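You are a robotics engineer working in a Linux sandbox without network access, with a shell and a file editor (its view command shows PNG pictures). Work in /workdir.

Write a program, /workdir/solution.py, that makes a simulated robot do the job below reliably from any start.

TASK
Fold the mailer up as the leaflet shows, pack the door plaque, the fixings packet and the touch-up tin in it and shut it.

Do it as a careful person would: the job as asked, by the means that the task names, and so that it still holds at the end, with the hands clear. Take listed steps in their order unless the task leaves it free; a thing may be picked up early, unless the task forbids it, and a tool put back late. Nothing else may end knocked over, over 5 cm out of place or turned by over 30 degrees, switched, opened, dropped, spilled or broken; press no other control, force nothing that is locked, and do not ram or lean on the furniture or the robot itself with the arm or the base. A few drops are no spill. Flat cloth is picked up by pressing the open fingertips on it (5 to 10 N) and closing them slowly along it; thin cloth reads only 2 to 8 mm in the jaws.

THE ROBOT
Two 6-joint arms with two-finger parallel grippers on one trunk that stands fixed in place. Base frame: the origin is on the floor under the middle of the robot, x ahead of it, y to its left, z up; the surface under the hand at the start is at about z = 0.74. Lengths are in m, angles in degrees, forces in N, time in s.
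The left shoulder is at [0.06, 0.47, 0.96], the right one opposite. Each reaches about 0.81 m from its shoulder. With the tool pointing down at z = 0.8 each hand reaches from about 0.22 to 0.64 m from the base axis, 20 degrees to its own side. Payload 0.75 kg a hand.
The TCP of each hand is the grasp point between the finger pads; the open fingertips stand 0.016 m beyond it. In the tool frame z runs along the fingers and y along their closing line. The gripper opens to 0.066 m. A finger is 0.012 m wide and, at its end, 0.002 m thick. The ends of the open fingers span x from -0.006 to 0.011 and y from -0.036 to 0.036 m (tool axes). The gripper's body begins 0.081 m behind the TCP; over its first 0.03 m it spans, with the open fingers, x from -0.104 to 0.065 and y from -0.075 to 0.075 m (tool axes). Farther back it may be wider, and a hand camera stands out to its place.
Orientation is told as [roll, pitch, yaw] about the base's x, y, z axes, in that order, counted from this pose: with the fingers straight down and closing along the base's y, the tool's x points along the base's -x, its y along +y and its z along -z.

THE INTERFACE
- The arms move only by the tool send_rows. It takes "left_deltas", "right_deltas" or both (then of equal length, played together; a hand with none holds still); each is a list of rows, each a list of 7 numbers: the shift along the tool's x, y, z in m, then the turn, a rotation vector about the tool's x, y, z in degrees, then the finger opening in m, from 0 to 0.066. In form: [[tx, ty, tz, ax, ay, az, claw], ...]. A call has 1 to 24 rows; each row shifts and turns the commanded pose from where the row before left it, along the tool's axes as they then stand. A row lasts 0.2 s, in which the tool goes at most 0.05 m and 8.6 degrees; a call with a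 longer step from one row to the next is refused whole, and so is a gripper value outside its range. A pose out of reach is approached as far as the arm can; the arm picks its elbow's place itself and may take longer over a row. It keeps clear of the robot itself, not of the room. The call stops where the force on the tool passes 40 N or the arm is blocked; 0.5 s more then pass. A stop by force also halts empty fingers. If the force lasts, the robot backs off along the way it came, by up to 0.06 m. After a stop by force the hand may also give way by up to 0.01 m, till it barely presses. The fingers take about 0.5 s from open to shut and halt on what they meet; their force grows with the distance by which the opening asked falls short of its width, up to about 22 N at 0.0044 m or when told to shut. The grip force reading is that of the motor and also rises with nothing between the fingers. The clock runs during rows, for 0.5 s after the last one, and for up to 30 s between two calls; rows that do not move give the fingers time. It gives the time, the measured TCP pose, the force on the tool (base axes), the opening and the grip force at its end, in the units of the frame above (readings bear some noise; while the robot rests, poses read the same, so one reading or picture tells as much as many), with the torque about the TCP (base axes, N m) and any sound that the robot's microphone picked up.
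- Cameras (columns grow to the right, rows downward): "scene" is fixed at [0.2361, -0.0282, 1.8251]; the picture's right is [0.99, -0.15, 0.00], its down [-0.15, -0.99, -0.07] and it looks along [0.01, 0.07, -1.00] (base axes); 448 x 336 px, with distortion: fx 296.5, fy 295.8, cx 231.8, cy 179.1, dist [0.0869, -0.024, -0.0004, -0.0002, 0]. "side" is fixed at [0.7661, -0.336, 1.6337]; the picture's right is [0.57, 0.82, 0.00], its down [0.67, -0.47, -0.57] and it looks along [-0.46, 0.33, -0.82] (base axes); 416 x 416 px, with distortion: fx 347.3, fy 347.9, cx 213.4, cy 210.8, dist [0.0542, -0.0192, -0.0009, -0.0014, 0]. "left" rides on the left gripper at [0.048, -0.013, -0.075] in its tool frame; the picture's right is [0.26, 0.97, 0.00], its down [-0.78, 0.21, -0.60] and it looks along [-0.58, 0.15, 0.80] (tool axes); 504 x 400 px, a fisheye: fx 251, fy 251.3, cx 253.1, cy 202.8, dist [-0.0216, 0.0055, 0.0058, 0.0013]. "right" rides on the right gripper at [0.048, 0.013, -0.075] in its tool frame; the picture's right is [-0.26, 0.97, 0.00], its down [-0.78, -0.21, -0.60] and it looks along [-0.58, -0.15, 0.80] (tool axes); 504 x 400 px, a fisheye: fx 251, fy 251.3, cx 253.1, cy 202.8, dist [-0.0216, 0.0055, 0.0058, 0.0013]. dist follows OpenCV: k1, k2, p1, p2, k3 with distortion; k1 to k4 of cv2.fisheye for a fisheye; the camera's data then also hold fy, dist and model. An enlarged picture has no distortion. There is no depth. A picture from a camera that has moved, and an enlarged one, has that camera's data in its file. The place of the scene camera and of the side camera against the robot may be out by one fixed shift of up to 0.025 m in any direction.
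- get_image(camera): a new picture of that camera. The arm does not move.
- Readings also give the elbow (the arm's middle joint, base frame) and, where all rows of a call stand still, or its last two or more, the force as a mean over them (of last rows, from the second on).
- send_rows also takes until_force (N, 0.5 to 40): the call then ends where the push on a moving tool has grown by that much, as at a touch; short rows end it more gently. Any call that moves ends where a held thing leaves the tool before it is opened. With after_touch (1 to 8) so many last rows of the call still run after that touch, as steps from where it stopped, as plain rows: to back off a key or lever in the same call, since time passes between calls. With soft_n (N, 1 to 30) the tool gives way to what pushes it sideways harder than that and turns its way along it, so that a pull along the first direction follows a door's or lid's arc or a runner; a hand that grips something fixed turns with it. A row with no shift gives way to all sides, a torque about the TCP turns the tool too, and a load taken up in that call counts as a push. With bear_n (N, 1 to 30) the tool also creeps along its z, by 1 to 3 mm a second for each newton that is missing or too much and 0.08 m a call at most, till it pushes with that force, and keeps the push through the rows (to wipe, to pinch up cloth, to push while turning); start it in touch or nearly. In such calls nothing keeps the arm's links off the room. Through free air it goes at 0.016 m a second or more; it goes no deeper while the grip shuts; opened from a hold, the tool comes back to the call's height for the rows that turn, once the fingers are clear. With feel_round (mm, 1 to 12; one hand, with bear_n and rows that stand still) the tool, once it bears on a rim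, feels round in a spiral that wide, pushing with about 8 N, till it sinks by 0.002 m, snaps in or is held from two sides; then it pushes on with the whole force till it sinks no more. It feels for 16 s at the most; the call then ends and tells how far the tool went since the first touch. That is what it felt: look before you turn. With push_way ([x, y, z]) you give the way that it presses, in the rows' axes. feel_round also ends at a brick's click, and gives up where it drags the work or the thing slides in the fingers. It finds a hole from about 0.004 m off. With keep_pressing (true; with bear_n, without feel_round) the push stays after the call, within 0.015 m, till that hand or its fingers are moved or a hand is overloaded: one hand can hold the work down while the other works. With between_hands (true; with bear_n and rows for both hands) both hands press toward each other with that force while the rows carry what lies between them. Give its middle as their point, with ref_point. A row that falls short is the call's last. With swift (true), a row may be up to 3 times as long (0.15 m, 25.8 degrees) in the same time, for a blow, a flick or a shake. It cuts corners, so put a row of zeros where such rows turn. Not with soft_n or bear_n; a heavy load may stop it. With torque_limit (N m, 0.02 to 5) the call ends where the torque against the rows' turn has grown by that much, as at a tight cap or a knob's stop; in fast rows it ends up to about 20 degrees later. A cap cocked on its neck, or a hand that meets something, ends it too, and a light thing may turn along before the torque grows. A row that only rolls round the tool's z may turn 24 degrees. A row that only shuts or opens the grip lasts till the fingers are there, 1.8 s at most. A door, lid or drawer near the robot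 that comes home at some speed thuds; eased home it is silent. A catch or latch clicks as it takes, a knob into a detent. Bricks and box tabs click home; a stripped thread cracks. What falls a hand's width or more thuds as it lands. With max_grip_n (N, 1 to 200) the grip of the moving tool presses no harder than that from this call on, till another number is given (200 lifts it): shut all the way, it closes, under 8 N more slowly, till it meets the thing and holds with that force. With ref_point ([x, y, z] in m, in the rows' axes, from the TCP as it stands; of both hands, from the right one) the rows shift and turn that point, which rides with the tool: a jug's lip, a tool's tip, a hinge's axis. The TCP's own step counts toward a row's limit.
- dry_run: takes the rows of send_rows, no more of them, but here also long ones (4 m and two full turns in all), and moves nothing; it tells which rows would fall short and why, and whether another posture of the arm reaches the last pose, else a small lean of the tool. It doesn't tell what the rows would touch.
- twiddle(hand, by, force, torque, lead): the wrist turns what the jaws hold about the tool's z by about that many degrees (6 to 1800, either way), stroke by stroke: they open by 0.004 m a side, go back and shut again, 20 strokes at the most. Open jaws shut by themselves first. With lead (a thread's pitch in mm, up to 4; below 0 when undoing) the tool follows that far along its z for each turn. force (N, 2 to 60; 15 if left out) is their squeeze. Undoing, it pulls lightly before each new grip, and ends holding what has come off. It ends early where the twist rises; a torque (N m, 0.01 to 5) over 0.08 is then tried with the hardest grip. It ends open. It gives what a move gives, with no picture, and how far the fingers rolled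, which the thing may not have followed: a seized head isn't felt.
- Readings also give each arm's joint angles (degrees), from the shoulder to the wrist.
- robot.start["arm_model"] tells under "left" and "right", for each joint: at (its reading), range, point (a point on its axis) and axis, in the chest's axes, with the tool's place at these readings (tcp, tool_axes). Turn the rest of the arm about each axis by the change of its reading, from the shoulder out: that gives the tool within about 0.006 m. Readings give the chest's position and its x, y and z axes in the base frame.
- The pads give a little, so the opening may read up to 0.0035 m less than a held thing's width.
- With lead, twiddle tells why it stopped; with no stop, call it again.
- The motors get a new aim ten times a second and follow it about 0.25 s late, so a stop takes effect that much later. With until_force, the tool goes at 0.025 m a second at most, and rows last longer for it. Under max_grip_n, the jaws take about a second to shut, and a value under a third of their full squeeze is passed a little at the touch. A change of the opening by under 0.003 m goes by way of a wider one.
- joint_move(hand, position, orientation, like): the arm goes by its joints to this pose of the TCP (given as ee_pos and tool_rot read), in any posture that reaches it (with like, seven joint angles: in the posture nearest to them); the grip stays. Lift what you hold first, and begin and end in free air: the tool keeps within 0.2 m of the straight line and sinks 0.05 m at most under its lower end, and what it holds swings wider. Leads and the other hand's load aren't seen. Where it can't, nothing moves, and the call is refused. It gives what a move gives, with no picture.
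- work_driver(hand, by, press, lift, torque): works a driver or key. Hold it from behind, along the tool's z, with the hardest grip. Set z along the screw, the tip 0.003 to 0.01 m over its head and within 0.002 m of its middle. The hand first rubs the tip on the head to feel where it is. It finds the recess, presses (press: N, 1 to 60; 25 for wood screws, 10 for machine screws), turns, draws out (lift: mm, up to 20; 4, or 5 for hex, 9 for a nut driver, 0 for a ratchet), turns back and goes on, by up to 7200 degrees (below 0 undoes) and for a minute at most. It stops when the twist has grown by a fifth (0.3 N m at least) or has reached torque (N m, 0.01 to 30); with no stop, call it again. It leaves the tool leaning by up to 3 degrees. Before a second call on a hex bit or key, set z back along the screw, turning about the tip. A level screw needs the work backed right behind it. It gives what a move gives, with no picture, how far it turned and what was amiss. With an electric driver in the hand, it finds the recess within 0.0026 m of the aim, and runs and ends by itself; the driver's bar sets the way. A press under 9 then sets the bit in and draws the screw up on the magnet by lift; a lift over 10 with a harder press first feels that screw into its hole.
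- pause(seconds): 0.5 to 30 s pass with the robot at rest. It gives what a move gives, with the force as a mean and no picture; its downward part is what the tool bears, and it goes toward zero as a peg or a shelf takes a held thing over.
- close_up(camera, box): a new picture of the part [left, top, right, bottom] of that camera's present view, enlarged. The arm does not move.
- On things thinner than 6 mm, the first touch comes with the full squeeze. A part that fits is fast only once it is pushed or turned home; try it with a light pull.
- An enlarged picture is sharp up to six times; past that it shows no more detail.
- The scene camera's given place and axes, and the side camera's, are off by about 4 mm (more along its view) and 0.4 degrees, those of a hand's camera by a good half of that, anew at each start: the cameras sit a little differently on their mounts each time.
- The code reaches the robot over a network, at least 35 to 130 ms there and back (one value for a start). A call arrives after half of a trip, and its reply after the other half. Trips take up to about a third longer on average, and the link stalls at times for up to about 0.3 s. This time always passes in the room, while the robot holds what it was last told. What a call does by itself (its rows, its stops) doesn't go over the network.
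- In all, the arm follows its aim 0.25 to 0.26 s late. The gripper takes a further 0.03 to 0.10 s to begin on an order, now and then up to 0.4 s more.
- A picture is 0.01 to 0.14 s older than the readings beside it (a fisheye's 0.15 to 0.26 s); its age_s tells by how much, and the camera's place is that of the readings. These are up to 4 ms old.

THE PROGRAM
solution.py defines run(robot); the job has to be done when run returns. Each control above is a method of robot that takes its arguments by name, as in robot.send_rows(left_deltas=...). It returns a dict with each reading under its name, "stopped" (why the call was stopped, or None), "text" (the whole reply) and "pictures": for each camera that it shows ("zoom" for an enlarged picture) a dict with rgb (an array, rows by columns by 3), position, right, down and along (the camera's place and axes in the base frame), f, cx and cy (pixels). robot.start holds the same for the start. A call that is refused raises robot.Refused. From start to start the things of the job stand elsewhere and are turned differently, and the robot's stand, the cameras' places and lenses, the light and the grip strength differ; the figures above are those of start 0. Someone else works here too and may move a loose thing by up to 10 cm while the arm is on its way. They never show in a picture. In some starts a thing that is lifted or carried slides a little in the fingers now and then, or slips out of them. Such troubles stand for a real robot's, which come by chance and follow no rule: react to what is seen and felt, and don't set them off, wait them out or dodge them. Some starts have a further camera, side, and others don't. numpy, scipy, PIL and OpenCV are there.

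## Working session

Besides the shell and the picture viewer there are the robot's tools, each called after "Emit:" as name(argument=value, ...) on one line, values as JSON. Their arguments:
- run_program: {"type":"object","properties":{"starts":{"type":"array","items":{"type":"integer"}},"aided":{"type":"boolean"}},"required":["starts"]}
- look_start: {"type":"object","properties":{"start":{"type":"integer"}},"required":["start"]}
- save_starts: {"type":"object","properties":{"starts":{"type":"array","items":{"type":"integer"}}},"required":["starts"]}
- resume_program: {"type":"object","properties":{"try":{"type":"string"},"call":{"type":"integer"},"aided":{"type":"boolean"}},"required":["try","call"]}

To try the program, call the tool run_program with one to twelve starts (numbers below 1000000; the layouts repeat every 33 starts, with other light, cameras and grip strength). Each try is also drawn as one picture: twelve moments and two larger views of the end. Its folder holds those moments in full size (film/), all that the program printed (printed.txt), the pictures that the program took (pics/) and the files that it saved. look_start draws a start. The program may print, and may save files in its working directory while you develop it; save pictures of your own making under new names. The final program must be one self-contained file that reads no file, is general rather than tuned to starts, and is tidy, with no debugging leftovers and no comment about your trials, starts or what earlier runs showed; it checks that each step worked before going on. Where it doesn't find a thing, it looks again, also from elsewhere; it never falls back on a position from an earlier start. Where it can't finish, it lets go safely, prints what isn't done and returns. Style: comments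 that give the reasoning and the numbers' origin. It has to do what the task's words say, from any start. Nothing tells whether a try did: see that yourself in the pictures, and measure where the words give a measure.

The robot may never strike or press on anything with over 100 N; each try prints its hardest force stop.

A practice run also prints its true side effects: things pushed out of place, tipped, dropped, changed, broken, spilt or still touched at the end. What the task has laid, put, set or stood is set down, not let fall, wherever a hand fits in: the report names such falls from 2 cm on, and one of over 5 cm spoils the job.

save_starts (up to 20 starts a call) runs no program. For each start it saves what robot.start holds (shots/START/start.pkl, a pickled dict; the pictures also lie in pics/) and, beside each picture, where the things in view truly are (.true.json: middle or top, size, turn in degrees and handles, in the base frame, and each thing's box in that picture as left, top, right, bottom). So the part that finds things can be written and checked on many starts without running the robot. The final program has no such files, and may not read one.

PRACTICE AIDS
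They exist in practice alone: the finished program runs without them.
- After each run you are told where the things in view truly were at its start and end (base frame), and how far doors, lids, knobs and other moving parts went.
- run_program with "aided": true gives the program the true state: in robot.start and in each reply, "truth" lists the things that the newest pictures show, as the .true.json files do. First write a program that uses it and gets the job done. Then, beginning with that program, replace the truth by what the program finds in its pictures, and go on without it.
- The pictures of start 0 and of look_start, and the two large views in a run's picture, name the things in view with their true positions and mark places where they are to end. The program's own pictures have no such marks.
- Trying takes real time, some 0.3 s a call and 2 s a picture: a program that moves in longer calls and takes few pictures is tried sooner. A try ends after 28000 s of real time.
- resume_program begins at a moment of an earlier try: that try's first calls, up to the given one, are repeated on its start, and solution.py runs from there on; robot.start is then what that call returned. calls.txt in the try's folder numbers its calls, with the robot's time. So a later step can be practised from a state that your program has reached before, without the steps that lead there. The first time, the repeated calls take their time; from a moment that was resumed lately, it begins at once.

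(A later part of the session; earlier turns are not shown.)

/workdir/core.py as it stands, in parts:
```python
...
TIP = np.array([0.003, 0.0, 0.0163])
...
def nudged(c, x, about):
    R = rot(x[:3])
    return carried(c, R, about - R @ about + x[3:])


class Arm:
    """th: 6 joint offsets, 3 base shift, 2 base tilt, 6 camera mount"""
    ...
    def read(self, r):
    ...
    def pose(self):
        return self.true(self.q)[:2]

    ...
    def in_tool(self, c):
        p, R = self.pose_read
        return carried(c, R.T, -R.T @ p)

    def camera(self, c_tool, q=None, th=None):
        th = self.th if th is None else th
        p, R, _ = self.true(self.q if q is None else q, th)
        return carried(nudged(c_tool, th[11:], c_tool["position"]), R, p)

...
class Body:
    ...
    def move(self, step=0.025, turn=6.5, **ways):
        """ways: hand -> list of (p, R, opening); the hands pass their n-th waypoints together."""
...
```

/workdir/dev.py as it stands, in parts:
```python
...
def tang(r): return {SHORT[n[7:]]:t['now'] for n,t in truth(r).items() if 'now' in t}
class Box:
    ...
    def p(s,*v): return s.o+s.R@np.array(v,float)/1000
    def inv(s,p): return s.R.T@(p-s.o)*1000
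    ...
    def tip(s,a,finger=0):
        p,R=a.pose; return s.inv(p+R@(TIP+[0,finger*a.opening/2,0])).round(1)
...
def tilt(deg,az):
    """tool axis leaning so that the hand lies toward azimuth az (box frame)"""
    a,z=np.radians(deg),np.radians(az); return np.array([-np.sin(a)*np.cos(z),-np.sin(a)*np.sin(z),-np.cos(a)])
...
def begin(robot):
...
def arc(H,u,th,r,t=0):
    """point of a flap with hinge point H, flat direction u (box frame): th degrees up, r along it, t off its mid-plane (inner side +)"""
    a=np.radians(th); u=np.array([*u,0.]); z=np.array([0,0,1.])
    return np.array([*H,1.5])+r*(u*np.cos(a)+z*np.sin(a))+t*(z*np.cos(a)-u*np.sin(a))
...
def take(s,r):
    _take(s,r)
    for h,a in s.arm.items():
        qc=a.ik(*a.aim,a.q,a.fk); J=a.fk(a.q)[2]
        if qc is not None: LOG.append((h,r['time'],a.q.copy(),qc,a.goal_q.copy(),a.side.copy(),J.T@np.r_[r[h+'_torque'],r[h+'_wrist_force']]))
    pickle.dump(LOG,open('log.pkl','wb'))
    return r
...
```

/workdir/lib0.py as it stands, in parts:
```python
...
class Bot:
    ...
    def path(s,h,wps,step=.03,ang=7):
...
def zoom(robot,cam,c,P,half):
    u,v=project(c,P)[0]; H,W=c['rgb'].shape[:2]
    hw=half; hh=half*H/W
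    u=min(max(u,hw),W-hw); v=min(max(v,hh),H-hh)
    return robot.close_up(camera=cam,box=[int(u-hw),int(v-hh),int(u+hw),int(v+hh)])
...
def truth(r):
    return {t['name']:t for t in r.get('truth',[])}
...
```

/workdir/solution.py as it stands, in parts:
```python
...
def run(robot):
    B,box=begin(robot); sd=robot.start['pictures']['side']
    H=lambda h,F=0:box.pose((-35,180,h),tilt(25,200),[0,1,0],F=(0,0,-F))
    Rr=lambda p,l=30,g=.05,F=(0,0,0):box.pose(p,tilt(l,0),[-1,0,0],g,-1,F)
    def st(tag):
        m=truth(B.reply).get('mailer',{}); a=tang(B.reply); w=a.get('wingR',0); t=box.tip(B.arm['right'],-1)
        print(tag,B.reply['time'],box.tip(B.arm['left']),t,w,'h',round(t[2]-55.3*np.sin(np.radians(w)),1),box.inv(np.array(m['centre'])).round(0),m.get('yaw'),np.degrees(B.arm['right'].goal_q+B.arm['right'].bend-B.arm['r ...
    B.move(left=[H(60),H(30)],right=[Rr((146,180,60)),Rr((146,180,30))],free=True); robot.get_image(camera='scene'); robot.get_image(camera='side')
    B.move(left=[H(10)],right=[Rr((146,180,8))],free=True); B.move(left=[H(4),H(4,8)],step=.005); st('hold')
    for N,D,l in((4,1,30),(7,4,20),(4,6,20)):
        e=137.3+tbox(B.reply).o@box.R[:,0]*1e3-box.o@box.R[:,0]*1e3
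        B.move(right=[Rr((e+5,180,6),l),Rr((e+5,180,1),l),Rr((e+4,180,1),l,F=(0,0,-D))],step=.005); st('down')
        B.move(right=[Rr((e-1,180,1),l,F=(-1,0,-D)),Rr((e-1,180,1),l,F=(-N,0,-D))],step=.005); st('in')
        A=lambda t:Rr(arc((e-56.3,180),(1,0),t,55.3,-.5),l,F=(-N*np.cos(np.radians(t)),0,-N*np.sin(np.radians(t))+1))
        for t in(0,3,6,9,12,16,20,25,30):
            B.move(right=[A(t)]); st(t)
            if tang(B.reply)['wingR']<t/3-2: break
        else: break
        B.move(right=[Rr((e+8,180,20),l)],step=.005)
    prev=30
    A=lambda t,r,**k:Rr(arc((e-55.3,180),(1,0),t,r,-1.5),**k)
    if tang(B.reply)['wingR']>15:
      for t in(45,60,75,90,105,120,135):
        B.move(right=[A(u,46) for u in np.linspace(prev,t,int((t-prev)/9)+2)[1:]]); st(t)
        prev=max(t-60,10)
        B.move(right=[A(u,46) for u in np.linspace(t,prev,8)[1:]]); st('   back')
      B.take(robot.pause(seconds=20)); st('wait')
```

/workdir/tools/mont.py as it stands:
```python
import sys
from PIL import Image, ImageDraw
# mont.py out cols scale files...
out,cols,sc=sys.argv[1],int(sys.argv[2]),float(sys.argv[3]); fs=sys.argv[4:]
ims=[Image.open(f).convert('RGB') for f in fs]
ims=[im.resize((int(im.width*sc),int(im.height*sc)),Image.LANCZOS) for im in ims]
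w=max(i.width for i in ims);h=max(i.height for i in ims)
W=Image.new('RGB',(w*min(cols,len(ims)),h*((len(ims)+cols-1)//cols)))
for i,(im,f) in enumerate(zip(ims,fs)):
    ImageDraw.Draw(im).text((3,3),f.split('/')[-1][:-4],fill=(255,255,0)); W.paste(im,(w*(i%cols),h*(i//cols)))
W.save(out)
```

Emit:
run_program(starts=[27], aided=true)

```text
start 27: the program ran to its end; ended at 34 s after 31 calls; force stops 0; side effects: mailer lid is still touched; picture: runs/027_start27/film.png
truly, at the start (base frame, m): mailer middle [0.324, -0.002, 0.741], turned -87.0 degrees; door plaque middle [0.3, 0.336, 0.748], turned 127.0 degrees; mailer inside top [0.328, -0.002, 0.743], turned -87.0 degrees; fixings packet middle [0.381, -0.291, 0.748], turned 132.0 degrees; touch-up tin middle [0.486, -0.314, 0.748], turned -162.0 degrees; mailer left back ear middle [0.403, 0.116, 0.741], turned to 0.0 degrees (shut 90.0, open 0.0); mailer left lid wing middle [0.49, 0.112, 0.741], turned to 0.0 degrees (shut 90.0, open 0.0); mailer left outer wall middle [0.317, 0.124, 0.741], turned to -0.0 degrees (shut 90.0, open 0.0); mailer left wall top middle [0.316, 0.16, 0.741], turned to 0.0 degrees (shut 90.0, open 0.0); mailer back wall middle [0.41, 0.002, 0.741], turned to -0.0 degrees (shut 90.0, open 0.0); mailer left inner wall middle [0.314, 0.195, 0.741], turned to 0.0 degrees (shut 90.0, open 0.0); mailer lid middle [0.495, 0.006, 0.741], turned to -0.0 degrees (shut 90.0, open 0.0); mailer left front ear middle [0.233, 0.107, 0.741], turned to -0.0 degrees (shut 90.0, open 0.0); mailer tuck flap middle [0.576, 0.011, 0.741], turned to -0.0 degrees (shut 90.0, open 0.0); mailer front wall middle [0.238, -0.006, 0.741], turned to 0.0 degrees (shut 90.0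, open 0.0); mailer right back ear middle [0.414, -0.111, 0.741], turned to 0.0 degrees (shut 90.0, open 0.0)
truly, at the end (base frame, m): mailer middle [0.326, -0.004, 0.742], turned -87.0 degrees; door plaque middle [0.3, 0.336, 0.748], turned 127.0 degrees; mailer inside top [0.33, -0.004, 0.743], turned -87.0 degrees; fixings packet middle [0.381, -0.291, 0.748], turned 132.0 degrees; touch-up tin middle [0.486, -0.314, 0.748], turned -162.0 degrees; mailer lid middle [0.497, 0.006, 0.741], turned to 0.0 degrees (shut 90.0, open 0.0); mailer right lid wing middle [0.503, -0.099, 0.742], turned to 1.1 degrees (shut 90.0, open 0.0); mailer left lid wing middle [0.49, 0.112, 0.742], turned to 0.2 degrees (shut 90.0, open 0.0); mailer tuck flap middle [0.578, 0.011, 0.741], turned to 0.1 degrees (shut 90.0, open 0.0); mailer back wall middle [0.412, 0.001, 0.741], turned to -0.0 degrees (shut 90.0, open 0.0); mailer right back ear middle [0.417, -0.112, 0.742], turned to 0.0 degrees (shut 90.0, open 0.0); mailer left back ear middle [0.404, 0.115, 0.742], turned to 0.1 degrees (shut 90.0, open 0.0); mailer right outer wall middle [0.333, -0.13, 0.742], turned to -0.0 degrees (shut 90.0, open 0.0); mailer right wall top middle [0.335, -0.165, 0.742], turned to -0.0 degrees (shut 90.0, open 0.0); mailer right inner wall middle [0.337, -0.201, 0.742], turned to -0.0 degrees (shut 90.0, open 0.0); mailer left outer wall middle [0.318, 0.122, 0.742], turned to 0.0 degrees (shut 90.0, open 0.0)
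truly, parts that move: mailer left back ear turns from 90 (shut) to 0 (open) degrees: 0 at the start, 0 to 0.1 on the way, 0.1 at the end; mailer left lid wing turns from 90 (shut) to 0 (open) degrees: 0 at the start, 0 to 0.2 on the way, 0.2 at the end; mailer left outer wall turns from 90 (shut) to 0 (open) degrees: -0 at the start, -0 to -0 on the way, 0 at the end; mailer left wall top turns from 90 (shut) to 0 (open) degrees: 0 at the start, 0 to 0 on the way, 0 at the end; mailer back wall turns from 90 (shut) to 0 (open) degrees: -0 at the start, -0 to -0 on the way, -0 at the end; mailer left inner wall turns from 90 (shut) to 0 (open) degrees: 0 at the start, 0 to 0 on the way, 0 at the end; mailer lid turns from 90 (shut) to 0 (open) degrees: -0 at the start, -0 to -0 on the way, 0 at the end; mailer left front ear turns from 90 (shut) to 0 (open) degrees: -0 at the start, -0 to -0 on the way, -0 at the end
-36.4 179.8   5.4] [140.8 182.3   2.2] 0.0 h 2.2 [ 1. -0.  2.] -87.0 [-0.02  0.19  0.23 -0.35  0.39  0.22]
in 10.2 [-36.5 179.9   5.4] [136.3 181.8   3.2] 0.4 h 2.8 [ 1. -0.  2.] -87.0 [ 0.65  0.26  0.05  0.48  0.25 -0.13]
0 11.0 [-36.5 179.9   5.4] [136.4 182.6   3.2] 0.5 h 2.7 [ 1. -0.  2.] -87.0 [ 0.72 -0.18 -0.    0.5   0.29 -0.18]
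3 11.9 [-36.4 179.9   5.4] [126.4 179.2  11.9] 0.6 h 11.3 [ 1. -0.  2.] -87.0 [-0.17  0.42 -0.13 -0.18  0.52 -0.06]
6 12.7 [-36.4 179.9   5.4] [127.2 176.4  12.3] 0.6 h 11.7 [ 1. -0.  2.] -87.0 [-0.16  0.19 -0.01  0.04 -0.17 -0.13]
9 13.4 [-36.4 179.9   5.4] [127.5 176.1  12.5] 0.6 h 11.9 [ 1. -0.  2.] -87.0 [-0.14 -0.05  0.02  0.01 -0.06 -0.03]
down 16.7 [-36.4 180.    5.3] [141.8 180.6   1.2] 0.6 h 0.6 [ 1. -0.  2.] -87.0 [-0.01  0.78  0.28 -0.16  0.2  -0.06]
in 17.9 [-36.4 179.9   5.3] [136.4 179.6   1.6] 0.5 h 1.1 [ 1. -0.  2.] -87.0 [ 1.16  0.49  0.26  0.86 -0.44 -0.36]
0 18.9 [-36.9 180.3   5.3] [135.8 181.1   2.5] 1.4 h 1.1 [1. 1. 2.] -87.0 [ 1.15 -0.48  0.12  1.14 -0.34 -0.45]
3 19.7 [-36.9 180.3   5.3] [135.5 181.1   5. ] 4.1 h 1.0 [1. 1. 2.] -87.0 [ 1.17 -0.47  0.17  0.97 -0.31 -0.22]
6 20.5 [-36.8 180.5   5.3] [135.7 181.5   6.2] 5.1 h 1.3 [1. 1. 2.] -87.0 [ 1.18 -0.55  0.14  0.93 -0.03 -0.1 ]
9 21.3 [-36.8 180.4   5.3] [135.5 181.5   9.9] 9.0 h 1.2 [1. 1. 2.] -87.0 [ 1.23 -0.38  0.13  0.88 -0.16  0.16]
12 22.1 [-36.8 180.5   5.3] [134.9 181.2  12. ] 11.3 h 1.2 [1. 1. 2.] -87.0 [ 1.2  -0.34  0.06  0.82 -0.04  0.2 ]
16 23.0 [-36.8 180.5   5.3] [134.4 181.3  15.5] 14.9 h 1.3 [1. 1. 2.] -87.0 [ 1.22 -0.17 -0.08  0.77  0.13  0.42]
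20 23.8 [-36.7 180.4   5.3] [121.3 173.   20.1] 0.0 h 20.1 [1. 1. 2.] -87.0 [-0.05 -0.06  0.01  0.21 -0.03 -0.16]
down 26.8 [-36.7 180.5   5.3] [141.5 179.9   1.2] 0.0 h 1.2 [1. 1. 2.] -87.0 [-0.15  1.24  0.27  0.01  0.33 -0.2 ]
in 27.8 [-36.8 180.6   5.2] [141.6 180.1   1.2] 0.0 h 1.2 [1. 1. 2.] -87.0 [ 1.08  1.21 -0.02  0.42 -0.37 -0.02]
0 29.0 [-36.9 180.7   5.3] [135.8 179.3   2.6] 1.2 h 1.4 [2. 1. 2.] -87.0 [ 0.62 -0.18 -0.2   0.34 -0.22 -0.21]
3 29.8 [-37.  180.8   5.3] [135.8 179.6   3.1] 1.8 h 1.4 [2. 1. 2.] -87.0 [ 0.59 -0.37 -0.2   0.43  0.11 -0.28]
6 30.7 [-37.  180.8   5.3] [135.7 179.9   5.8] 4.9 h 1.1 [2. 1. 2.] -87.0 [ 0.61 -0.35 -0.18  0.43  0.18 -0.13]
9 31.5 [-37.  180.8   5.3] [135.4 179.8   8.8] 7.7 h 1.4 [2. 2. 2.] -87.0 [ 0.6  -0.27 -0.21  0.41  0.19 -0.12]
12 32.3 [-36.9 180.8   5.3] [128.  177.3  14.6] 1.1 h 13.5 [2. 2. 2.] -87.0 [-0.13 -0.12  0.17  0.6  -0.04 -0.41]
```

```bash
cd /workdir; python3 - <<'EOF'
s=open('solution.py').read()
s=s.replace("H(4,8)","H(4,15)").replace("((4,1,30),(7,4,20),(4,6,20))","((11,3,20),(15,3,20))").replace("(0,3,6,9,12,16,20,25,30)","(0,6,12,16,20,25,30)")
s=s.replace("H=lambda h,F=0:box.pose((-35,180,h),tilt(25,200)","H=lambda h,F=0:box.pose((-55,180,h),tilt(28,190)")
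s=s.replace(",box.inv(np.array(m['centre'])).round(0),m.get('yaw'),np.degrees(B.arm['right'].goal_q+B.arm['right'].bend-B.arm['right'].q))",",box.inv(np.array(m['centre'])).round(0),a.get('lid'),a.get('back'),B.arm['right'].force)")
s=s.replace("print(tag,B.reply['time'],box.tip(B.arm['left']),t,w","print(tag,B.reply['time'],t,w")
s=s.replace("prev=max(t-60,10)","prev=max(t-75,10)")
open('solution.py','w').write(s)
EOF
```

```text
(no output)
```

Emit:
run_program(starts=[27], aided=true)

```text
start 27: the program ran to its end; ended at 77 s after 37 calls; force stops 0; side effects: mailer lid is still touched; picture: runs/028_start27/film.png
truly, at the start (base frame, m): mailer middle [0.324, -0.002, 0.741], turned -87.0 degrees; door plaque middle [0.3, 0.336, 0.748], turned 127.0 degrees; mailer inside top [0.328, -0.002, 0.743], turned -87.0 degrees; fixings packet middle [0.381, -0.291, 0.748], turned 132.0 degrees; touch-up tin middle [0.486, -0.314, 0.748], turned -162.0 degrees; mailer left back ear middle [0.403, 0.116, 0.741], turned to 0.0 degrees (shut 90.0, open 0.0); mailer left lid wing middle [0.49, 0.112, 0.741], turned to 0.0 degrees (shut 90.0, open 0.0); mailer left outer wall middle [0.317, 0.124, 0.741], turned to -0.0 degrees (shut 90.0, open 0.0); mailer left wall top middle [0.316, 0.16, 0.741], turned to 0.0 degrees (shut 90.0, open 0.0); mailer back wall middle [0.41, 0.002, 0.741], turned to -0.0 degrees (shut 90.0, open 0.0); mailer left inner wall middle [0.314, 0.195, 0.741], turned to 0.0 degrees (shut 90.0, open 0.0); mailer lid middle [0.495, 0.006, 0.741], turned to -0.0 degrees (shut 90.0, open 0.0); mailer left front ear middle [0.233, 0.107, 0.741], turned to -0.0 degrees (shut 90.0, open 0.0); mailer tuck flap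 middle [0.576, 0.011, 0.741], turned to -0.0 degrees (shut 90.0, open 0.0); mailer front wall middle [0.238, -0.006, 0.741], turned to 0.0 degrees (shut 90.0, open 0.0); mailer right back ear middle [0.414, -0.111, 0.741], turned to 0.0 degrees (shut 90.0, open 0.0)
truly, at the end (base frame, m): mailer middle [0.327, -0.003, 0.742], turned -86.0 degrees; door plaque middle [0.3, 0.336, 0.748], turned 127.0 degrees; mailer inside top [0.331, -0.002, 0.743], turned -86.0 degrees; fixings packet middle [0.381, -0.291, 0.748], turned 132.0 degrees; touch-up tin middle [0.486, -0.314, 0.748], turned -162.0 degrees; mailer left lid wing middle [0.491, 0.114, 0.742], turned to 0.3 degrees (shut 90.0, open 0.0); mailer lid middle [0.498, 0.008, 0.741], turned to 0.0 degrees (shut 90.0, open 0.0); mailer right lid wing middle [0.504, -0.098, 0.744], turned to 6.0 degrees (shut 90.0, open 0.0); mailer tuck flap middle [0.579, 0.013, 0.742], turned to 0.2 degrees (shut 90.0, open 0.0); mailer left back ear middle [0.405, 0.116, 0.742], turned to 0.2 degrees (shut 90.0, open 0.0); mailer back wall middle [0.413, 0.003, 0.742], turned to -0.1 degrees (shut 90.0, open 0.0); mailer right back ear middle [0.418, -0.111, 0.742], turned to -0.0 degrees (shut 90.0, open 0.0); mailer left outer wall middle [0.319, 0.123, 0.741], turned to 0.0 degrees (shut 90.0, open 0.0); mailer right outer wall middle [0.334, -0.128, 0.742], turned to -0.0 degrees (shut 90.0, open 0.0); mailer right wall top middle [0.336, -0.164, 0.742], turned to -0.0 degrees (shut 90.0, open 0.0); mailer left wall top middle [0.317, 0.159, 0.741], turned to -0.0 degrees (shut 90.0, open 0.0)
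truly, parts that move: mailer left back ear turns from 90 (shut) to 0 (open) degrees: 0 at the start, 0 to 0.2 on the way, 0.2 at the end; mailer left lid wing turns from 90 (shut) to 0 (open) degrees: 0 at the start, 0 to 0.3 on the way, 0.3 at the end; mailer left outer wall turns from 90 (shut) to 0 (open) degrees: -0 at the start, -0 to -0 on the way, 0 at the end; mailer left wall top turns from 90 (shut) to 0 (open) degrees: 0 at the start, 0 to 0 on the way, -0 at the end; mailer back wall turns from 90 (shut) to 0 (open) degrees: -0 at the start, -0.1 to -0 on the way, -0.1 at the end; mailer left inner wall turns from 90 (shut) to 0 (open) degrees: 0 at the start, 0 to 0 on the way, 0 at the end; mailer lid turns from 90 (shut) to 0 (open) degrees: -0 at the start, -0 to -0 on the way, 0 at the end; mailer left front ear turns from 90 (shut) to 0 (open) degrees: -0 at the start, -0 to -0 on the way, -0 at the end
hold 8.4 [146.5 179.2   6.9] 0.0 h 6.9 [0. 1. 2.] 0.0 -0.0 [-10.   -4.7   5.2]
down 9.8 [141.  181.3   1.3] 0.0 h 1.3 [0. 1. 2.] 0.0 -0.0 [-15.6 -10.6   6.7]
in 11.4 [135.2 181.3   3.4] 1.9 h 1.6 [0. 1. 2.] 0.0 -0.0 [ -7.6 -17.7  -4. ]
0 12.4 [134.6 182.1   4. ] 2.3 h 1.8 [1. 2. 2.] 0.0 -0.0 [  0.  -13.5  -6.5]
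6 13.2 [134.7 182.2   7.6] 6.3 h 1.5 [1. 2. 2.] 0.0 -0.1 [  1.2 -12.2  -7.7]
12 14.0 [134.  182.   12.6] 11.6 h 1.5 [1. 2. 2.] 0.0 -0.1 [ 9.3 -5.6 -7.9]
16 14.9 [112.2 169.5  17.8] -0.0 h 17.8 [1. 2. 2.] 0.0 -0.1 [-1.3 -0.7 -7.9]
down 17.9 [141.7 183.1   1.3] -0.0 h 1.3 [1. 2. 2.] 0.0 -0.1 [-2.4 -2.9  7.2]
in 19.7 [134.6 182.3   4. ] 1.6 h 2.5 [1. 2. 2.] 0.0 -0.1 [ -2.5 -18.5  -1.4]
0 20.8 [134.2 182.7   4.5] 2.0 h 2.6 [0. 2. 2.] 0.0 -0.1 [  3.8 -15.1  -5.4]
6 21.6 [133.9 180.8   8.1] 4.9 h 3.4 [0. 2. 2.] 0.0 -0.1 [  4.6 -11.7  -7.3]
12 22.4 [133.3 181.1  11.5] 8.4 h 3.4 [0. 2. 2.] 0.0 -0.1 [15.4 -5.3 -6.5]
16 23.2 [132.1 180.5  15.9] 13.0 h 3.5 [0. 2. 2.] 0.0 -0.1 [  2.3 -13.5  -5.6]
20 24.0 [132.1 180.7  17.2] 14.3 h 3.5 [0. 2. 2.] 0.0 -0.1 [11.8 -7.4 -6.8]
25 24.8 [131.2 179.8  19.5] 16.9 h 3.4 [-1.  1.  2.] 0.0 -0.1 [  4.1 -13.9  -5.2]
30 25.7 [129.8 179.8  22.7] 20.4 h 3.4 [-1.  1.  2.] 0.0 -0.1 [  2.2 -13.6  -2.6]
45 27.5 [127.4 181.2  27.7] 25.8 h 3.6 [0. 2. 2.] 0.0 -0.1 [-3.7 -6.7 -5.8]
   back 29.5 [133.5 182.2   7.8] 4.5 h 3.5 [0. 2. 2.] 0.0 -0.1 [-0.3 -3.1  5.3]
60 31.3 [107.3 180.   40.9] 5.9 h 35.2 [0. 2. 2.] 0.0 -0.1 [-7.  -5.1 -3.5]
   back 33.3 [129.1 181.3   8.9] 4.9 h 4.2 [0. 2. 2.] 0.0 -0.1 [2.6 1.9 5.3]
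75 35.6 [ 95.4 178.7  45.6] 5.9 h 39.9 [0. 2. 2.] 0.0 -0.1 [-17.1 -11.4   2.5]
   back 37.6 [128.9 181.9   9.3] 5.1 h 4.4 [0. 2. 2.] 0.0 -0.1 [3.3 2.6 5.3]
90 40.0 [ 84.9 179.3  48.1] 5.9 h 42.4 [0. 2. 2.] 0.0 -0.1 [-17.9 -11.6   3. ]
   back 42.1 [126.9 180.8  12.4] 5.9 h 6.7 [0. 2. 2.] 0.0 -0.1 [3.9 1.9 4.1]
105 44.9 [ 72.1 178.7  47.8] 5.9 h 42.1 [0. 2. 2.] 0.0 -0.1 [-18.4 -13.2   2.7]
   back 47.0 [125.6 178.5  23.8] 5.9 h 18.1 [0. 2. 2.] 0.0 -0.1 [-0.3  0.5  2.5]
120 49.8 [ 60.5 179.   42.7] 5.9 h 37.0 [0. 2. 2.] 0.0 -0.1 [-17.9 -14.4   3.2]
   back 51.9 [116.5 181.   33.8] 5.9 h 28.1 [0. 3. 2.] 0.0 -0.1 [18.2 11.3 -6. ]
135 54.7 [ 51.1 178.8  35.4] 5.9 h 29.7 [0. 3. 2.] 0.0 -0.1 [-19.4 -13.7   3.5]
   back 56.8 [107.3 181.1  39.3] 6.0 h 33.5 [0. 3. 2.] 0.0 -0.1 [19.9 12.9 -6.6]
wait 77.3 [107.9 182.4  45.4] 6.0 h 39.6 [1. 3. 2.] 0.0 -0.1 [ 9.4  5.9 -3.1]
```

```bash
cd /workdir; cat >> dev.py <<'EOF'
def tipzoom(robot,a,finger,half=45,cache={}):
    h=a.name
    if h not in cache: cache[h]=Arm(h,robot.start).in_tool(robot.start['pictures'][h])
    c=nudged(cache[h],a.th[11:],cache[h]['position']); return zoom(robot,h,c,TIP+[0,finger*a.opening/2,0],half)
EOF
cat > solution.py <<'EOF'
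import sys; sys.path.insert(0,'/workdir')
from dev import *
def run(robot):
    B,box=begin(robot); sd=robot.start['pictures']['side']; a=B.arm['left']
    H=lambda h,F=0:box.pose((-97,0,h),tilt(32,-10),[0,1,0],F=(0,0,-F))
    L=lambda p,l=25,g=.05,F=(0,0,0):box.pose(p,tilt(l,180),[-1,0,0],g,1,F)
    def st(tag):
        m=truth(B.reply).get('mailer',{}); t=tang(B.reply)
        print(tag,B.reply['time'],box.tip(a,1),[t.get(k) for k in('outerL','topL','innerL')],box.inv(np.array(m['centre'])).round(0),'waist',np.degrees(a.goal_q+a.bend-a.q)[[0,3]],a.force)
    B.move(right=[H(60),H(30)],left=[L((-235,0,60)),L((-235,0,30))],free=True); robot.get_image(camera='scene'); robot.get_image(camera='side')
    B.move(right=[H(10)],left=[L((-233,0,8))],free=True); B.move(right=[H(4),H(4,12)],left=[L((-232,0,1)),L((-232,0,1),F=(0,0,-2))],step=.004); st('down')
    N=5
    B.move(left=[L((-226,0,1),F=(1,0,-2)),L((-226,0,1),F=(N,0,-2))],step=.004); st('in'); tipzoom(robot,a,1)
    A=lambda t:L(arc((-163,0),(-1,0),t,63,-.5),F=(N*np.cos(np.radians(t)),0,1-N*np.sin(np.radians(t))))
    for t in(6,12,18,24,30,36,42,48):
        B.move(left=[A(t)]); st(t)
        if t in(12,24,48): tipzoom(robot,a,1)
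    B.move(left=[A(30),A(15),L((-240,0,12),35)],step=.005); st('off')
    B.move(left=[L((-240,0,5),35),L((-218,0,5),35)],step=.005); st('under')
    A=lambda t,r=50:L(arc((-165.2,0),(-1,0),t,r,-1.5),35,.05 if t<70 else .03)
    prev=10
    for t in(60,90,90,120,150,170):
        B.move(left=[A(u) for u in np.linspace(prev,t,int((t-prev)/12)+2)[1:]]); st(t)
        if t==90 and prev>10: B.take(robot.pause(seconds=15)); st('held')
        prev=max(t-85,11 if t>60 else 10)
        B.move(left=[A(u) for u in np.linspace(t,prev,8)[1:]]); st('   back')
    B.take(robot.pause(seconds=20)); st('wait')
EOF
```

```text
(no output)
```

Emit:
run_program(starts=[27], aided=true)

```text
start 27: the program ran to its end; ended at 84 s after 35 calls; force stops 1, the hardest at 40 N; side effects: mailer left side is still touched; picture: runs/029_start27/film.png
truly, at the start (base frame, m): mailer middle [0.324, -0.002, 0.741], turned -87.0 degrees; door plaque middle [0.3, 0.336, 0.748], turned 127.0 degrees; mailer inside top [0.328, -0.002, 0.743], turned -87.0 degrees; fixings packet middle [0.381, -0.291, 0.748], turned 132.0 degrees; touch-up tin middle [0.486, -0.314, 0.748], turned -162.0 degrees; mailer left back ear middle [0.403, 0.116, 0.741], turned to 0.0 degrees (shut 90.0, open 0.0); mailer left lid wing middle [0.49, 0.112, 0.741], turned to 0.0 degrees (shut 90.0, open 0.0); mailer left outer wall middle [0.317, 0.124, 0.741], turned to -0.0 degrees (shut 90.0, open 0.0); mailer left wall top middle [0.316, 0.16, 0.741], turned to 0.0 degrees (shut 90.0, open 0.0); mailer back wall middle [0.41, 0.002, 0.741], turned to -0.0 degrees (shut 90.0, open 0.0); mailer left inner wall middle [0.314, 0.195, 0.741], turned to 0.0 degrees (shut 90.0, open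 0.0); mailer lid middle [0.495, 0.006, 0.741], turned to -0.0 degrees (shut 90.0, open 0.0); mailer left front ear middle [0.233, 0.107, 0.741], turned to -0.0 degrees (shut 90.0, open 0.0); mailer tuck flap middle [0.576, 0.011, 0.741], turned to -0.0 degrees (shut 90.0, open 0.0); mailer front wall middle [0.238, -0.006, 0.741], turned to 0.0 degrees (shut 90.0, open 0.0); mailer right back ear middle [0.414, -0.111, 0.741], turned to 0.0 degrees (shut 90.0, open 0.0)
truly, at the end (base frame, m): mailer middle [0.33, -0.029, 0.741], turned -85.0 degrees; door plaque middle [0.3, 0.336, 0.748], turned 127.0 degrees; mailer inside top [0.334, -0.029, 0.743], turned -85.0 degrees; fixings packet middle [0.382, -0.296, 0.748], turned 132.0 degrees; touch-up tin middle [0.486, -0.314, 0.748], turned -162.0 degrees; mailer left outer wall middle [0.32, 0.096, 0.743], turned to 2.5 degrees (shut 90.0, open 0.0); mailer left inner wall middle [0.316, 0.143, 0.78], turned to -5.7 degrees (shut 90.0, open 0.0); mailer left wall top middle [0.317, 0.13, 0.748], turned to 70.3 degrees (shut 90.0, open 0.0); mailer left back ear middle [0.406, 0.091, 0.742], turned to 0.5 degrees (shut 90.0, open 0.0); mailer left front ear middle [0.236, 0.078, 0.742], turned to 0.5 degrees (shut 90.0, open 0.0); mailer back wall middle [0.416, -0.022, 0.741], turned to -0.0 degrees (shut 90.0, open 0.0); mailer front wall middle [0.244, -0.036, 0.742], turned to 0.0 degrees (shut 90.0, open 0.0); mailer left lid wing middle [0.492, 0.09, 0.742], turned to 0.4 degrees (shut 90.0, open 0.0); mailer lid middle [0.501, -0.016, 0.741], turned to 0.0 degrees (shut 90.0, open 0.0); mailer right outer wall middle [0.34, -0.155, 0.741], turned to -0.0 degrees (shut 90.0, open 0.0); mailer right back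 ear middle [0.423, -0.136, 0.742], turned to 0.1 degrees (shut 90.0, open 0.0)
truly, parts that move: mailer left back ear turns from 90 (shut) to 0 (open) degrees: 0 at the start, 0 to 0.5 on the way, 0.5 at the end; mailer left lid wing turns from 90 (shut) to 0 (open) degrees: 0 at the start, 0 to 0.4 on the way, 0.4 at the end; mailer left outer wall turns from 90 (shut) to 0 (open) degrees: -0 at the start, -0.2 to 33.6 on the way, 2.5 at the end; mailer left wall top turns from 90 (shut) to 0 (open) degrees: 0 at the start, 0 to 141.5 on the way, 70.3 at the end; mailer back wall turns from 90 (shut) to 0 (open) degrees: -0 at the start, -0 to -0 on the way, -0 at the end; mailer left inner wall turns from 90 (shut) to 0 (open) degrees: 0 at the start, -19.9 to 18.7 on the way, -5.7 at the end; mailer lid turns from 90 (shut) to 0 (open) degrees: -0 at the start, -0 to -0 on the way, 0 at the end; mailer left front ear turns from 90 (shut) to 0 (open) degrees: -0 at the start, -0 to 0.5 on the way, 0.5 at the end
2  7.3 -9.4]
12 11.7 [-223.9    0.7   15.8] [0.1, 5.6, 5.8] [ 1. -0.  2.] waist [ 0.42 -0.64] [ 2.   6.1 -9.1]
18 12.6 [-222.5    0.6   23.3] [2.0, 7.2, 7.1] [ 1. -0.  2.] waist [0.38 0.08] [-1.4  5.4 -9. ]
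24 13.3 [-220.9    0.4   29.2] [3.0, 8.8, 8.6] [ 1. -0.  2.] waist [0.35 0.16] [-1.2  5.9 -9. ]
30 14.2 [-218.3    0.5   34.9] [3.1, 11.5, 11.2] [ 1. -0.  2.] waist [0.65 0.25] [-0.9  5.6 -8. ]
36 15.0 [-215.     0.2   39.9] [2.3, 14.7, 14.7] [ 1. -0.  2.] waist [0.5  0.42] [-1.3  7.3 -9.2]
42 15.8 [-211.6    0.3   45. ] [2.2, 18.5, 16.5] [ 1. -0.  2.] waist [0.45 0.15] [-1.3  5.4 -8.4]
48 16.6 [-206.7    0.2   50. ] [1.4, 23.8, 18.6] [ 1. -0.  2.] waist [0.41 0.5 ] [ 0.6  5.6 -8.5]
off 19.9 [-238.2   -0.6   14.6] [0.1, 8.3, 5.6] [ 1. -0.  2.] waist [-0.28  0.05] [ 2.8 -2.3  4.5]
under 21.9 [-217.     0.1    8.4] [0.6, 8.4, 5.7] [ 1. -0.  2.] waist [-0.1  0.1] [-8.3  5.9  5.7]
60 23.5 [-191.    -0.1   45.9] [12.0, 19.8, 14.3] [ 1. -0.  1.] waist [-0.18 -0.17] [-0.5  3.4 -9.9]
   back 25.5 [-213.8   -0.1   10.8] [2.0, 9.3, 6.4] [ 1. -0.  2.] waist [ 0.01 -0.43] [ 1.6 -1.4  4.5]
90 27.6 [-168.4   -1.3   52.4] [25.3, 19.3, 13.1] [ 1. -0.  1.] waist [ 0.15 -0.95] [-9.2  9.6  5.2]
   back 29.6 [-212.8   -0.2   12. ] [8.2, 8.5, 5.8] [ 1. -0.  2.] waist [-0.14  0.05] [ 3.  -2.9  3.8]
90 31.6 [-167.7   -0.5   51.7] [27.3, 16.3, 11.0] [ 1. -0.  1.] waist [ 0.05 -0.27] [-8.9  9.   4.8]
held 47.2 [-165.3    0.7   52. ] [28.6, 16.0, 10.7] [ 2. -0.  1.] waist [-0.05 -0.32] [-4.3  3.8  3.9]
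   back 49.2 [-212.4   -0.8   12.4] [13.2, 8.5, 5.8] [ 2. -0.  2.] waist [-0.16  0.51] [ 3.3 -2.4  4.9]
120 52.0 [-150.4    1.9   43.7] [33.6, 26.1, 7.0] [ 2. -0.  1.] waist [0.81 0.58] [-8.  18.6  6.9]
   back 54.0 [-206.6   -0.6   32.4] [14.4, 10.8, 5.8] [ 2. -0.  2.] waist [-0.09  0.31] [ 1.9 -2.3  5.5]
   >> 56.7 ['stopped in row 10 (left hand): the force on the tool passed its limit at 40 N (the readings are from after the stop); the commanded pose is now the measured one']
150 56.7 [-151.7    3.9   28.7] [12.0, 92.5, -14.6] [ 4. -0.  2.] waist [0. 0.] [ 7.1 -1.6 -8.8]
   back 59.2 [-184.5   -1.6   54.2] [14.1, 54.8, -9.4] [6. 6. 2.] waist [-0.38 -0.26] [ 9.4 -7.8 -6.8]
170 61.6 [-108.8    0.9   31.3] [-0.2, 141.5, -19.9] [28.  5.  2.] waist [-0.38 -0.65] [-9.7 14.8 20.1]
   back 63.6 [-166.5   -1.5   60. ] [2.3, 70.4, -5.7] [28.  5.  2.] waist [-0.53 -0.15] [10.  -7.4 -7.8]
wait 84.2 [-168.3   -2.7   62.2] [2.5, 70.3, -5.7] [27.  5.  1.] waist [-0.31 -0.21] [ 4.5 -3.4 -5.8]
```

```bash
cd /workdir; python3 tools/mont.py view/a.png 4 .7 runs/029_start27/pics/*zoom.png; cat > solution.py <<'EOF'
import sys; sys.path.insert(0,'/workdir')
from dev import *
def run(robot):
    B,box=begin(robot); sd=robot.start['pictures']['side']; a=B.arm['left']
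    H=lambda h,F=0:box.pose((10,0,h),tilt(35,-10),[0,1,0],F=(0,0,-F))
    L=lambda p,l=25,g=.05,F=(0,0,0):box.pose(p,tilt(l,180),[-1,0,0],g,1,F)
    def st(tag):
        m=truth(B.reply).get('mailer',{}); t=tang(B.reply)
        print(tag,B.reply['time'],box.tip(a,1),[t.get(k) for k in('outerL','topL','innerL')],box.inv(np.array(m['centre'])).round(0),m['tilt'],'waist',np.degrees(a.goal_q+a.bend-a.q)[[0,3]],a.force)
    B.move(right=[H(60),H(30)],left=[L((-235,0,60)),L((-235,0,30))],free=True); robot.get_image(camera='scene'); robot.get_image(camera='side')
    B.move(right=[H(10)],left=[L((-233,0,8))],free=True); B.move(right=[H(4),H(4,12)],left=[L((-232,0,1)),L((-232,0,1),F=(0,0,-2))],step=.004)
    N=4
    B.move(left=[L((-226,0,1),F=(1,0,-2)),L((-226,0,1),F=(N,0,-2))],step=.004); st('in')
    A=lambda t:L(arc((-93.3,0),(-1,0),t,132.5-t*.08,-.5),F=(N*np.cos(np.radians(t)),0,1-N*np.sin(np.radians(t))))
    for t in(12,24,36,48):
        B.move(left=[A(t-9),A(t-6),A(t-3),A(t)]); st(t)
    B.take(robot.pause(seconds=5)); st('held')
    B.move(left=[A(36),A(24),A(12),L((-240,0,15),35)],step=.01); st('off')
    B.move(left=[L((-240,0,10),35),L((-208,0,10),35)],step=.01); st('under')
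    A=lambda t,r=50:L(arc((-93.3,0),(-1,0),t,r,-1.5),35,.0)
    B.move(left=[L(arc((-93.3,0),(-1,0),t,112,-1.5),35,.05) for t in(10,20,30,40,50,60,65)]); st('65')
    B.move(left=[A(62,90),A(65,55)]); st('down')
    for t,w in((95,0),(95,3),(95,10),(95,25),(120,0),(120,10)):
        B.move(left=[A(u,55) for u in np.linspace(55,t,8)[1:]]); st(t)
        if w: B.take(robot.pause(seconds=w)); st(' held')
        B.move(left=[A(u,55) for u in np.linspace(t,45,8)[1:]]); st('   back')
    B.take(robot.pause(seconds=20)); st('wait')
EOF
```

```text
(no output)
```

View /workdir/view/a.png

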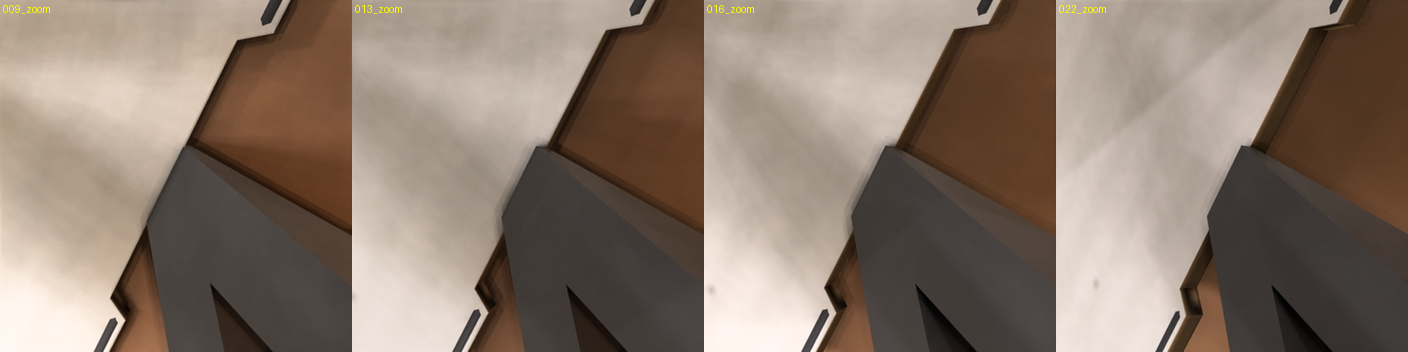

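Emit:
run_program(starts=[27], aided=true)

```text
start 27: the program ran to its end; ended at 125 s after 33 calls; force stops 0; side effects: mailer is still touched; picture: runs/030_start27/film.png
truly, at the start (base frame, m): mailer middle [0.324, -0.002, 0.741], turned -87.0 degrees; door plaque middle [0.3, 0.336, 0.748], turned 127.0 degrees; mailer inside top [0.328, -0.002, 0.743], turned -87.0 degrees; fixings packet middle [0.381, -0.291, 0.748], turned 132.0 degrees; touch-up tin middle [0.486, -0.314, 0.748], turned -162.0 degrees; mailer left back ear middle [0.403, 0.116, 0.741], turned to 0.0 degrees (shut 90.0, open 0.0); mailer left lid wing middle [0.49, 0.112, 0.741], turned to 0.0 degrees (shut 90.0, open 0.0); mailer left outer wall middle [0.317, 0.124, 0.741], turned to -0.0 degrees (shut 90.0, open 0.0); mailer left wall top middle [0.316, 0.16, 0.741], turned to 0.0 degrees (shut 90.0, open 0.0); mailer back wall middle [0.41, 0.002, 0.741], turned to -0.0 degrees (shut 90.0, open 0.0); mailer left inner wall middle [0.314, 0.195, 0.741], turned to 0.0 degrees (shut 90.0, open 0.0); mailer lid middle [0.495, 0.006, 0.741], turned to -0.0 degrees (shut 90.0, open 0.0); mailer left front ear middle [0.233, 0.107, 0.741], turned to -0.0 degrees (shut 90.0, open 0.0); mailer tuck flap middle [0.576, 0.011, 0.741], turned to -0.0 degrees (shut 90.0, open 0.0); mailer front wall middle [0.238, -0.006, 0.741], turned to 0.0 degrees (shut 90.0, open 0.0); mailer right back ear middle [0.414, -0.111, 0.741], turned to 0.0 degrees (shut 90.0, open 0.0)
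truly, at the end (base frame, m): mailer middle [0.323, -0.004, 0.741], turned -87.0 degrees; door plaque middle [0.3, 0.336, 0.748], turned 127.0 degrees; mailer inside top [0.327, -0.003, 0.743], turned -87.0 degrees; fixings packet middle [0.381, -0.291, 0.748], turned 132.0 degrees; touch-up tin middle [0.486, -0.314, 0.748], turned -162.0 degrees; mailer left wall top middle [0.315, 0.158, 0.742], turned to 1.0 degrees (shut 90.0, open 0.0); mailer left outer wall middle [0.317, 0.122, 0.742], turned to 0.3 degrees (shut 90.0, open 0.0); mailer left inner wall middle [0.313, 0.193, 0.743], turned to 1.1 degrees (shut 90.0, open 0.0); mailer back wall middle [0.41, 0.001, 0.741], turned to 0.0 degrees (shut 90.0, open 0.0); mailer front wall middle [0.237, -0.008, 0.742], turned to 0.0 degrees (shut 90.0, open 0.0); mailer left back ear middle [0.402, 0.114, 0.742], turned to 0.0 degrees (shut 90.0, open 0.0); mailer right outer wall middle [0.33, -0.129, 0.742], turned to 0.0 degrees (shut 90.0, open 0.0); mailer left front ear middle [0.232, 0.106, 0.742], turned to 0.0 degrees (shut 90.0, open 0.0); mailer right back ear middle [0.414, -0.113, 0.741], turned to 0.0 degrees (shut 90.0, open 0.0); mailer right front ear middle [0.244, -0.121, 0.742], turned to 0.0 degrees (shut 90.0, open 0.0); mailer right wall top middle [0.331, -0.165, 0.742], turned to -0.0 degrees (shut 90.0, open 0.0)
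truly, parts that move: mailer left back ear turns from 90 (shut) to 0 (open) degrees: 0 at the start, 0 to 0 on the way, 0 at the end; mailer left lid wing turns from 90 (shut) to 0 (open) degrees: 0 at the start, 0 to 0 on the way, 0 at the end; mailer left outer wall turns from 90 (shut) to 0 (open) degrees: -0 at the start, -0 to 0.4 on the way, 0.3 at the end; mailer left wall top turns from 90 (shut) to 0 (open) degrees: 0 at the start, 0 to 1.2 on the way, 1 at the end; mailer back wall turns from 90 (shut) to 0 (open) degrees: -0 at the start, -0 to -0 on the way, 0 at the end; mailer left inner wall turns from 90 (shut) to 0 (open) degrees: 0 at the start, 0 to 1.2 on the way, 1.1 at the end; mailer lid turns from 90 (shut) to 0 (open) degrees: -0 at the start, -0 to -0 on the way, -0 at the end; mailer left front ear turns from 90 (shut) to 0 (open) degrees: -0 at the start, -0 to -0 on the way, 0 at the end
   56.7] [0.4, 1.2, 1.2] [0. 0. 1.] 0 waist [-0.06 -0.5 ] [-0.8  0.6 -9.7]
36 14.0 [-196.5   -1.6   79.1] [0.4, 1.2, 1.2] [0. 0. 1.] 0 waist [ 0.12 -0.45] [ -1.2   1.1 -10.2]
48 15.6 [-178.7   -1.9   98.3] [0.3, 1.2, 1.2] [ 1. -0.  1.] 0 waist [-0.01 -0.23] [-1.9  0.5 -9.7]
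held 21.1 [-176.9   -1.1  101.1] [0.3, 1.2, 1.2] [ 1. -1.  1.] 0 waist [-0.01 -0.23] [ 0.2 -0.9 -7. ]
off 24.1 [-238.6   -0.2   17. ] [0.3, 1.2, 1.2] [ 1. -1.  1.] 0 waist [-0.29  0.07] [ 3.4 -2.   4.3]
under 25.8 [-207.7    0.3   12.9] [0.3, 1.2, 1.2] [ 1. -1.  1.] 0 waist [-0.02  0.81] [-8.8  5.9  6. ]
65 27.8 [-142.5   -0.4  103.8] [0.3, 1.2, 1.2] [ 1. -1.  1.] 0 waist [-0.03 -0.38] [-6.3  4.4 -2.7]
down 29.2 [-118.1    0.2   52. ] [0.3, 1.2, 1.2] [ 1. -1.  1.] 0 waist [-0.04 -0.37] [-7.   9.2  5.9]
95 31.2 [-90.6   0.4  57.3] [0.3, 1.2, 1.2] [ 1. -1.  1.] 0 waist [-0.16  0.1 ] [-8.1  9.   4.9]
   back 33.3 [-133.1   -0.3   41.8] [0.3, 1.2, 1.2] [ 1. -1.  1.] 0 waist [-0.    0.06] [ 1.5 -1.7  4.5]
95 35.3 [-89.7  -0.3  57.3] [0.3, 1.2, 1.2] [ 1. -1.  1.] 0 waist [-0.33  0.05] [-7.6  8.7  4.1]
 held 38.9 [-89.    0.3  57.5] [0.3, 1.1, 1.2] [ 1. -1.  1.] 0 waist [-0.38 -0.2 ] [-5.8  6.4  4.2]
   back 40.9 [-132.7    0.4   39.8] [0.3, 1.1, 1.2] [ 1. -1.  1.] 0 waist [ 0.   -0.03] [ 1.5 -3.2  5.2]
95 43.1 [-89.4  -0.6  57.2] [0.3, 1.1, 1.2] [ 1. -1.  1.] 0 waist [-0.33  0.17] [-6.8  8.3  5.7]
 held 53.7 [-87.6   0.6  57.3] [0.3, 1.1, 1.2] [ 1. -1.  1.] 0 waist [-0.32 -0.5 ] [-2.2  4.   4.1]
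   back 55.8 [-132.3   -0.    40.6] [0.3, 1.1, 1.1] [ 1. -1.  1.] 0 waist [-0.11 -0.42] [ 1.6 -1.9  4.3]
95 57.8 [-90.1   0.5  56.3] [0.3, 1.1, 1.1] [ 1. -1.  1.] 0 waist [-0.12  0.13] [-8.6  9.3  5.2]
 held 83.4 [-88.    1.7  55.2] [0.3, 1.1, 1.1] [ 1. -1.  1.] 0 waist [-0.29  0.05] [-2.1  2.4  2.7]
   back 85.4 [-131.7    0.6   40.6] [0.3, 1.1, 1.1] [ 1. -1.  1.] 0 waist [-0.19 -0.53] [ 0.5 -2.6  5.1]
120 87.4 [-67.9   1.   49.6] [0.3, 1.1, 1.1] [ 1. -1.  1.] 0 waist [ 0.02 -0.47] [-7.7  8.7  5.3]
   back 89.5 [-130.6   -1.    40.2] [0.3, 1.1, 1.1] [ 1. -1.  1.] 0 waist [-0.38 -0.89] [ 2.  -2.5  5.4]
120 91.5 [-67.7   0.5  49. ] [0.3, 1.1, 1.1] [ 1. -1.  1.] 0 waist [ 0.03 -0.6 ] [-7.3  9.3  5.4]
 held 102.1 [-66.    1.6  48.9] [0.3, 1.1, 1.1] [ 1. -1.  1.] 0 waist [-0.05 -0.65] [-3.4  4.3  3.9]
   back 104.1 [-132.     0.9   40.5] [0.3, 1.1, 1.1] [ 1. -1.  1.] 0 waist [-0.07  0.29] [ 1.2 -2.7  4.8]
wait 124.7 [-134.3   -1.3   37.2] [0.3, 1.0, 1.1] [ 2. -1.  1.] 0 waist [0.1  0.07] [-1.8  0.8  3.3]
```

```bash
cd /workdir; head -3 runs/030_start27/printed.txt; head -3 runs/029_start27/printed.txt; cat >> dev.py <<'EOF'
def seezoom(robot,a,P,half=45,cache={}):
    h=a.name
    if h not in cache: cache[h]=Arm(h,robot.start).in_tool(robot.start['pictures'][h])
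    return zoom(robot,h,a.camera(cache[h]),P,half)
EOF
cat > solution.py <<'EOF'
import sys; sys.path.insert(0,'/workdir')
from dev import *
def run(robot):
    B,box=begin(robot); a=B.arm['left']; b=B.arm['right']
    H=lambda h,F=0:box.pose((-140,0,h),tilt(42,0),[1,0,0],.06,1,F=(0,0,-F))
    H=lambda h,F=0:box.pose((-140,0,h),tilt(42,0),[-1,0,0],.06,-1,F=(0,0,-F))
    L=lambda p,l=25,g=.05,F=(0,0,0):box.pose(p,tilt(l,180),[-1,0,0],g,1,F)
    def st(tag,z=True):
        m=truth(B.reply).get('mailer',{}); t=tang(B.reply)
        print(tag,B.reply['time'],box.tip(a,1),[t.get(k) for k in('outerL','topL','innerL')],box.inv(np.array(m['centre'])).round(0),a.side[:3].round(1),a.force)
        if z: seezoom(robot,b,box.p(*box.tip(a,1)),42)
    B.move(right=[H(60),H(30)],left=[L((-235,0,60)),L((-235,0,30))],free=True); robot.get_image(camera='scene'); robot.get_image(camera='side')
    B.move(right=[H(10)],left=[L((-233,0,8))],free=True); B.move(right=[H(4),H(4,10)],left=[L((-231,0,1)),L((-231,0,1),F=(0,0,-5))],step=.004); st('down')
    N=5
    B.move(left=[L((-226,0,1),F=(N,0,-5))],step=.004); st('in')
    B.move(left=[L((-226,0,1),F=(N,0,-1))],step=.004); st('in')
    A=lambda t:L(arc((-163,0),(-1,0),t,63,-.5),F=(N*np.cos(np.radians(t)),0,1-N*np.sin(np.radians(t))))
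    for t in(0,4,10,20,30):
        B.move(left=[A(t)],step=.004); st(t)
EOF
```

```text
in 9.8 [-226.2   -1.5    1.7] [0.0, -0.0, -0.0] [0. 0. 1.] 0 waist [ 0.24 -0.19] [-5.7 10.8  1.7]
12 11.2 [-217.8   -1.6   31.8] [0.4, 1.2, 1.2] [0. 0. 1.] 0 waist [-0.17 -1.19] [-0.5  0.9 -9.3]
24 12.6 [-209.2   -1.2   56.7] [0.4, 1.2, 1.2] [0. 0. 1.] 0 waist [-0.06 -0.5 ] [-0.8  0.6 -9.7]
down 8.6 [-231.1   -2.3    0.5] [0.0, -0.0, -0.0] [0. 0. 1.] waist [-0.21 -1.14] [-5.4  4.4  6.2]
in 10.0 [-226.2   -1.     1.6] [0.1, -0.0, -0.0] [0. 0. 1.] waist [0.45 0.11] [-3.4  8.8  0.9]
6 10.9 [-225.7    0.4    7.8] [0.2, 2.3, 2.6] [ 1. -0.  2.] waist [ 0.47 -0.32] [ 2.2  7.3 -9.4]
```

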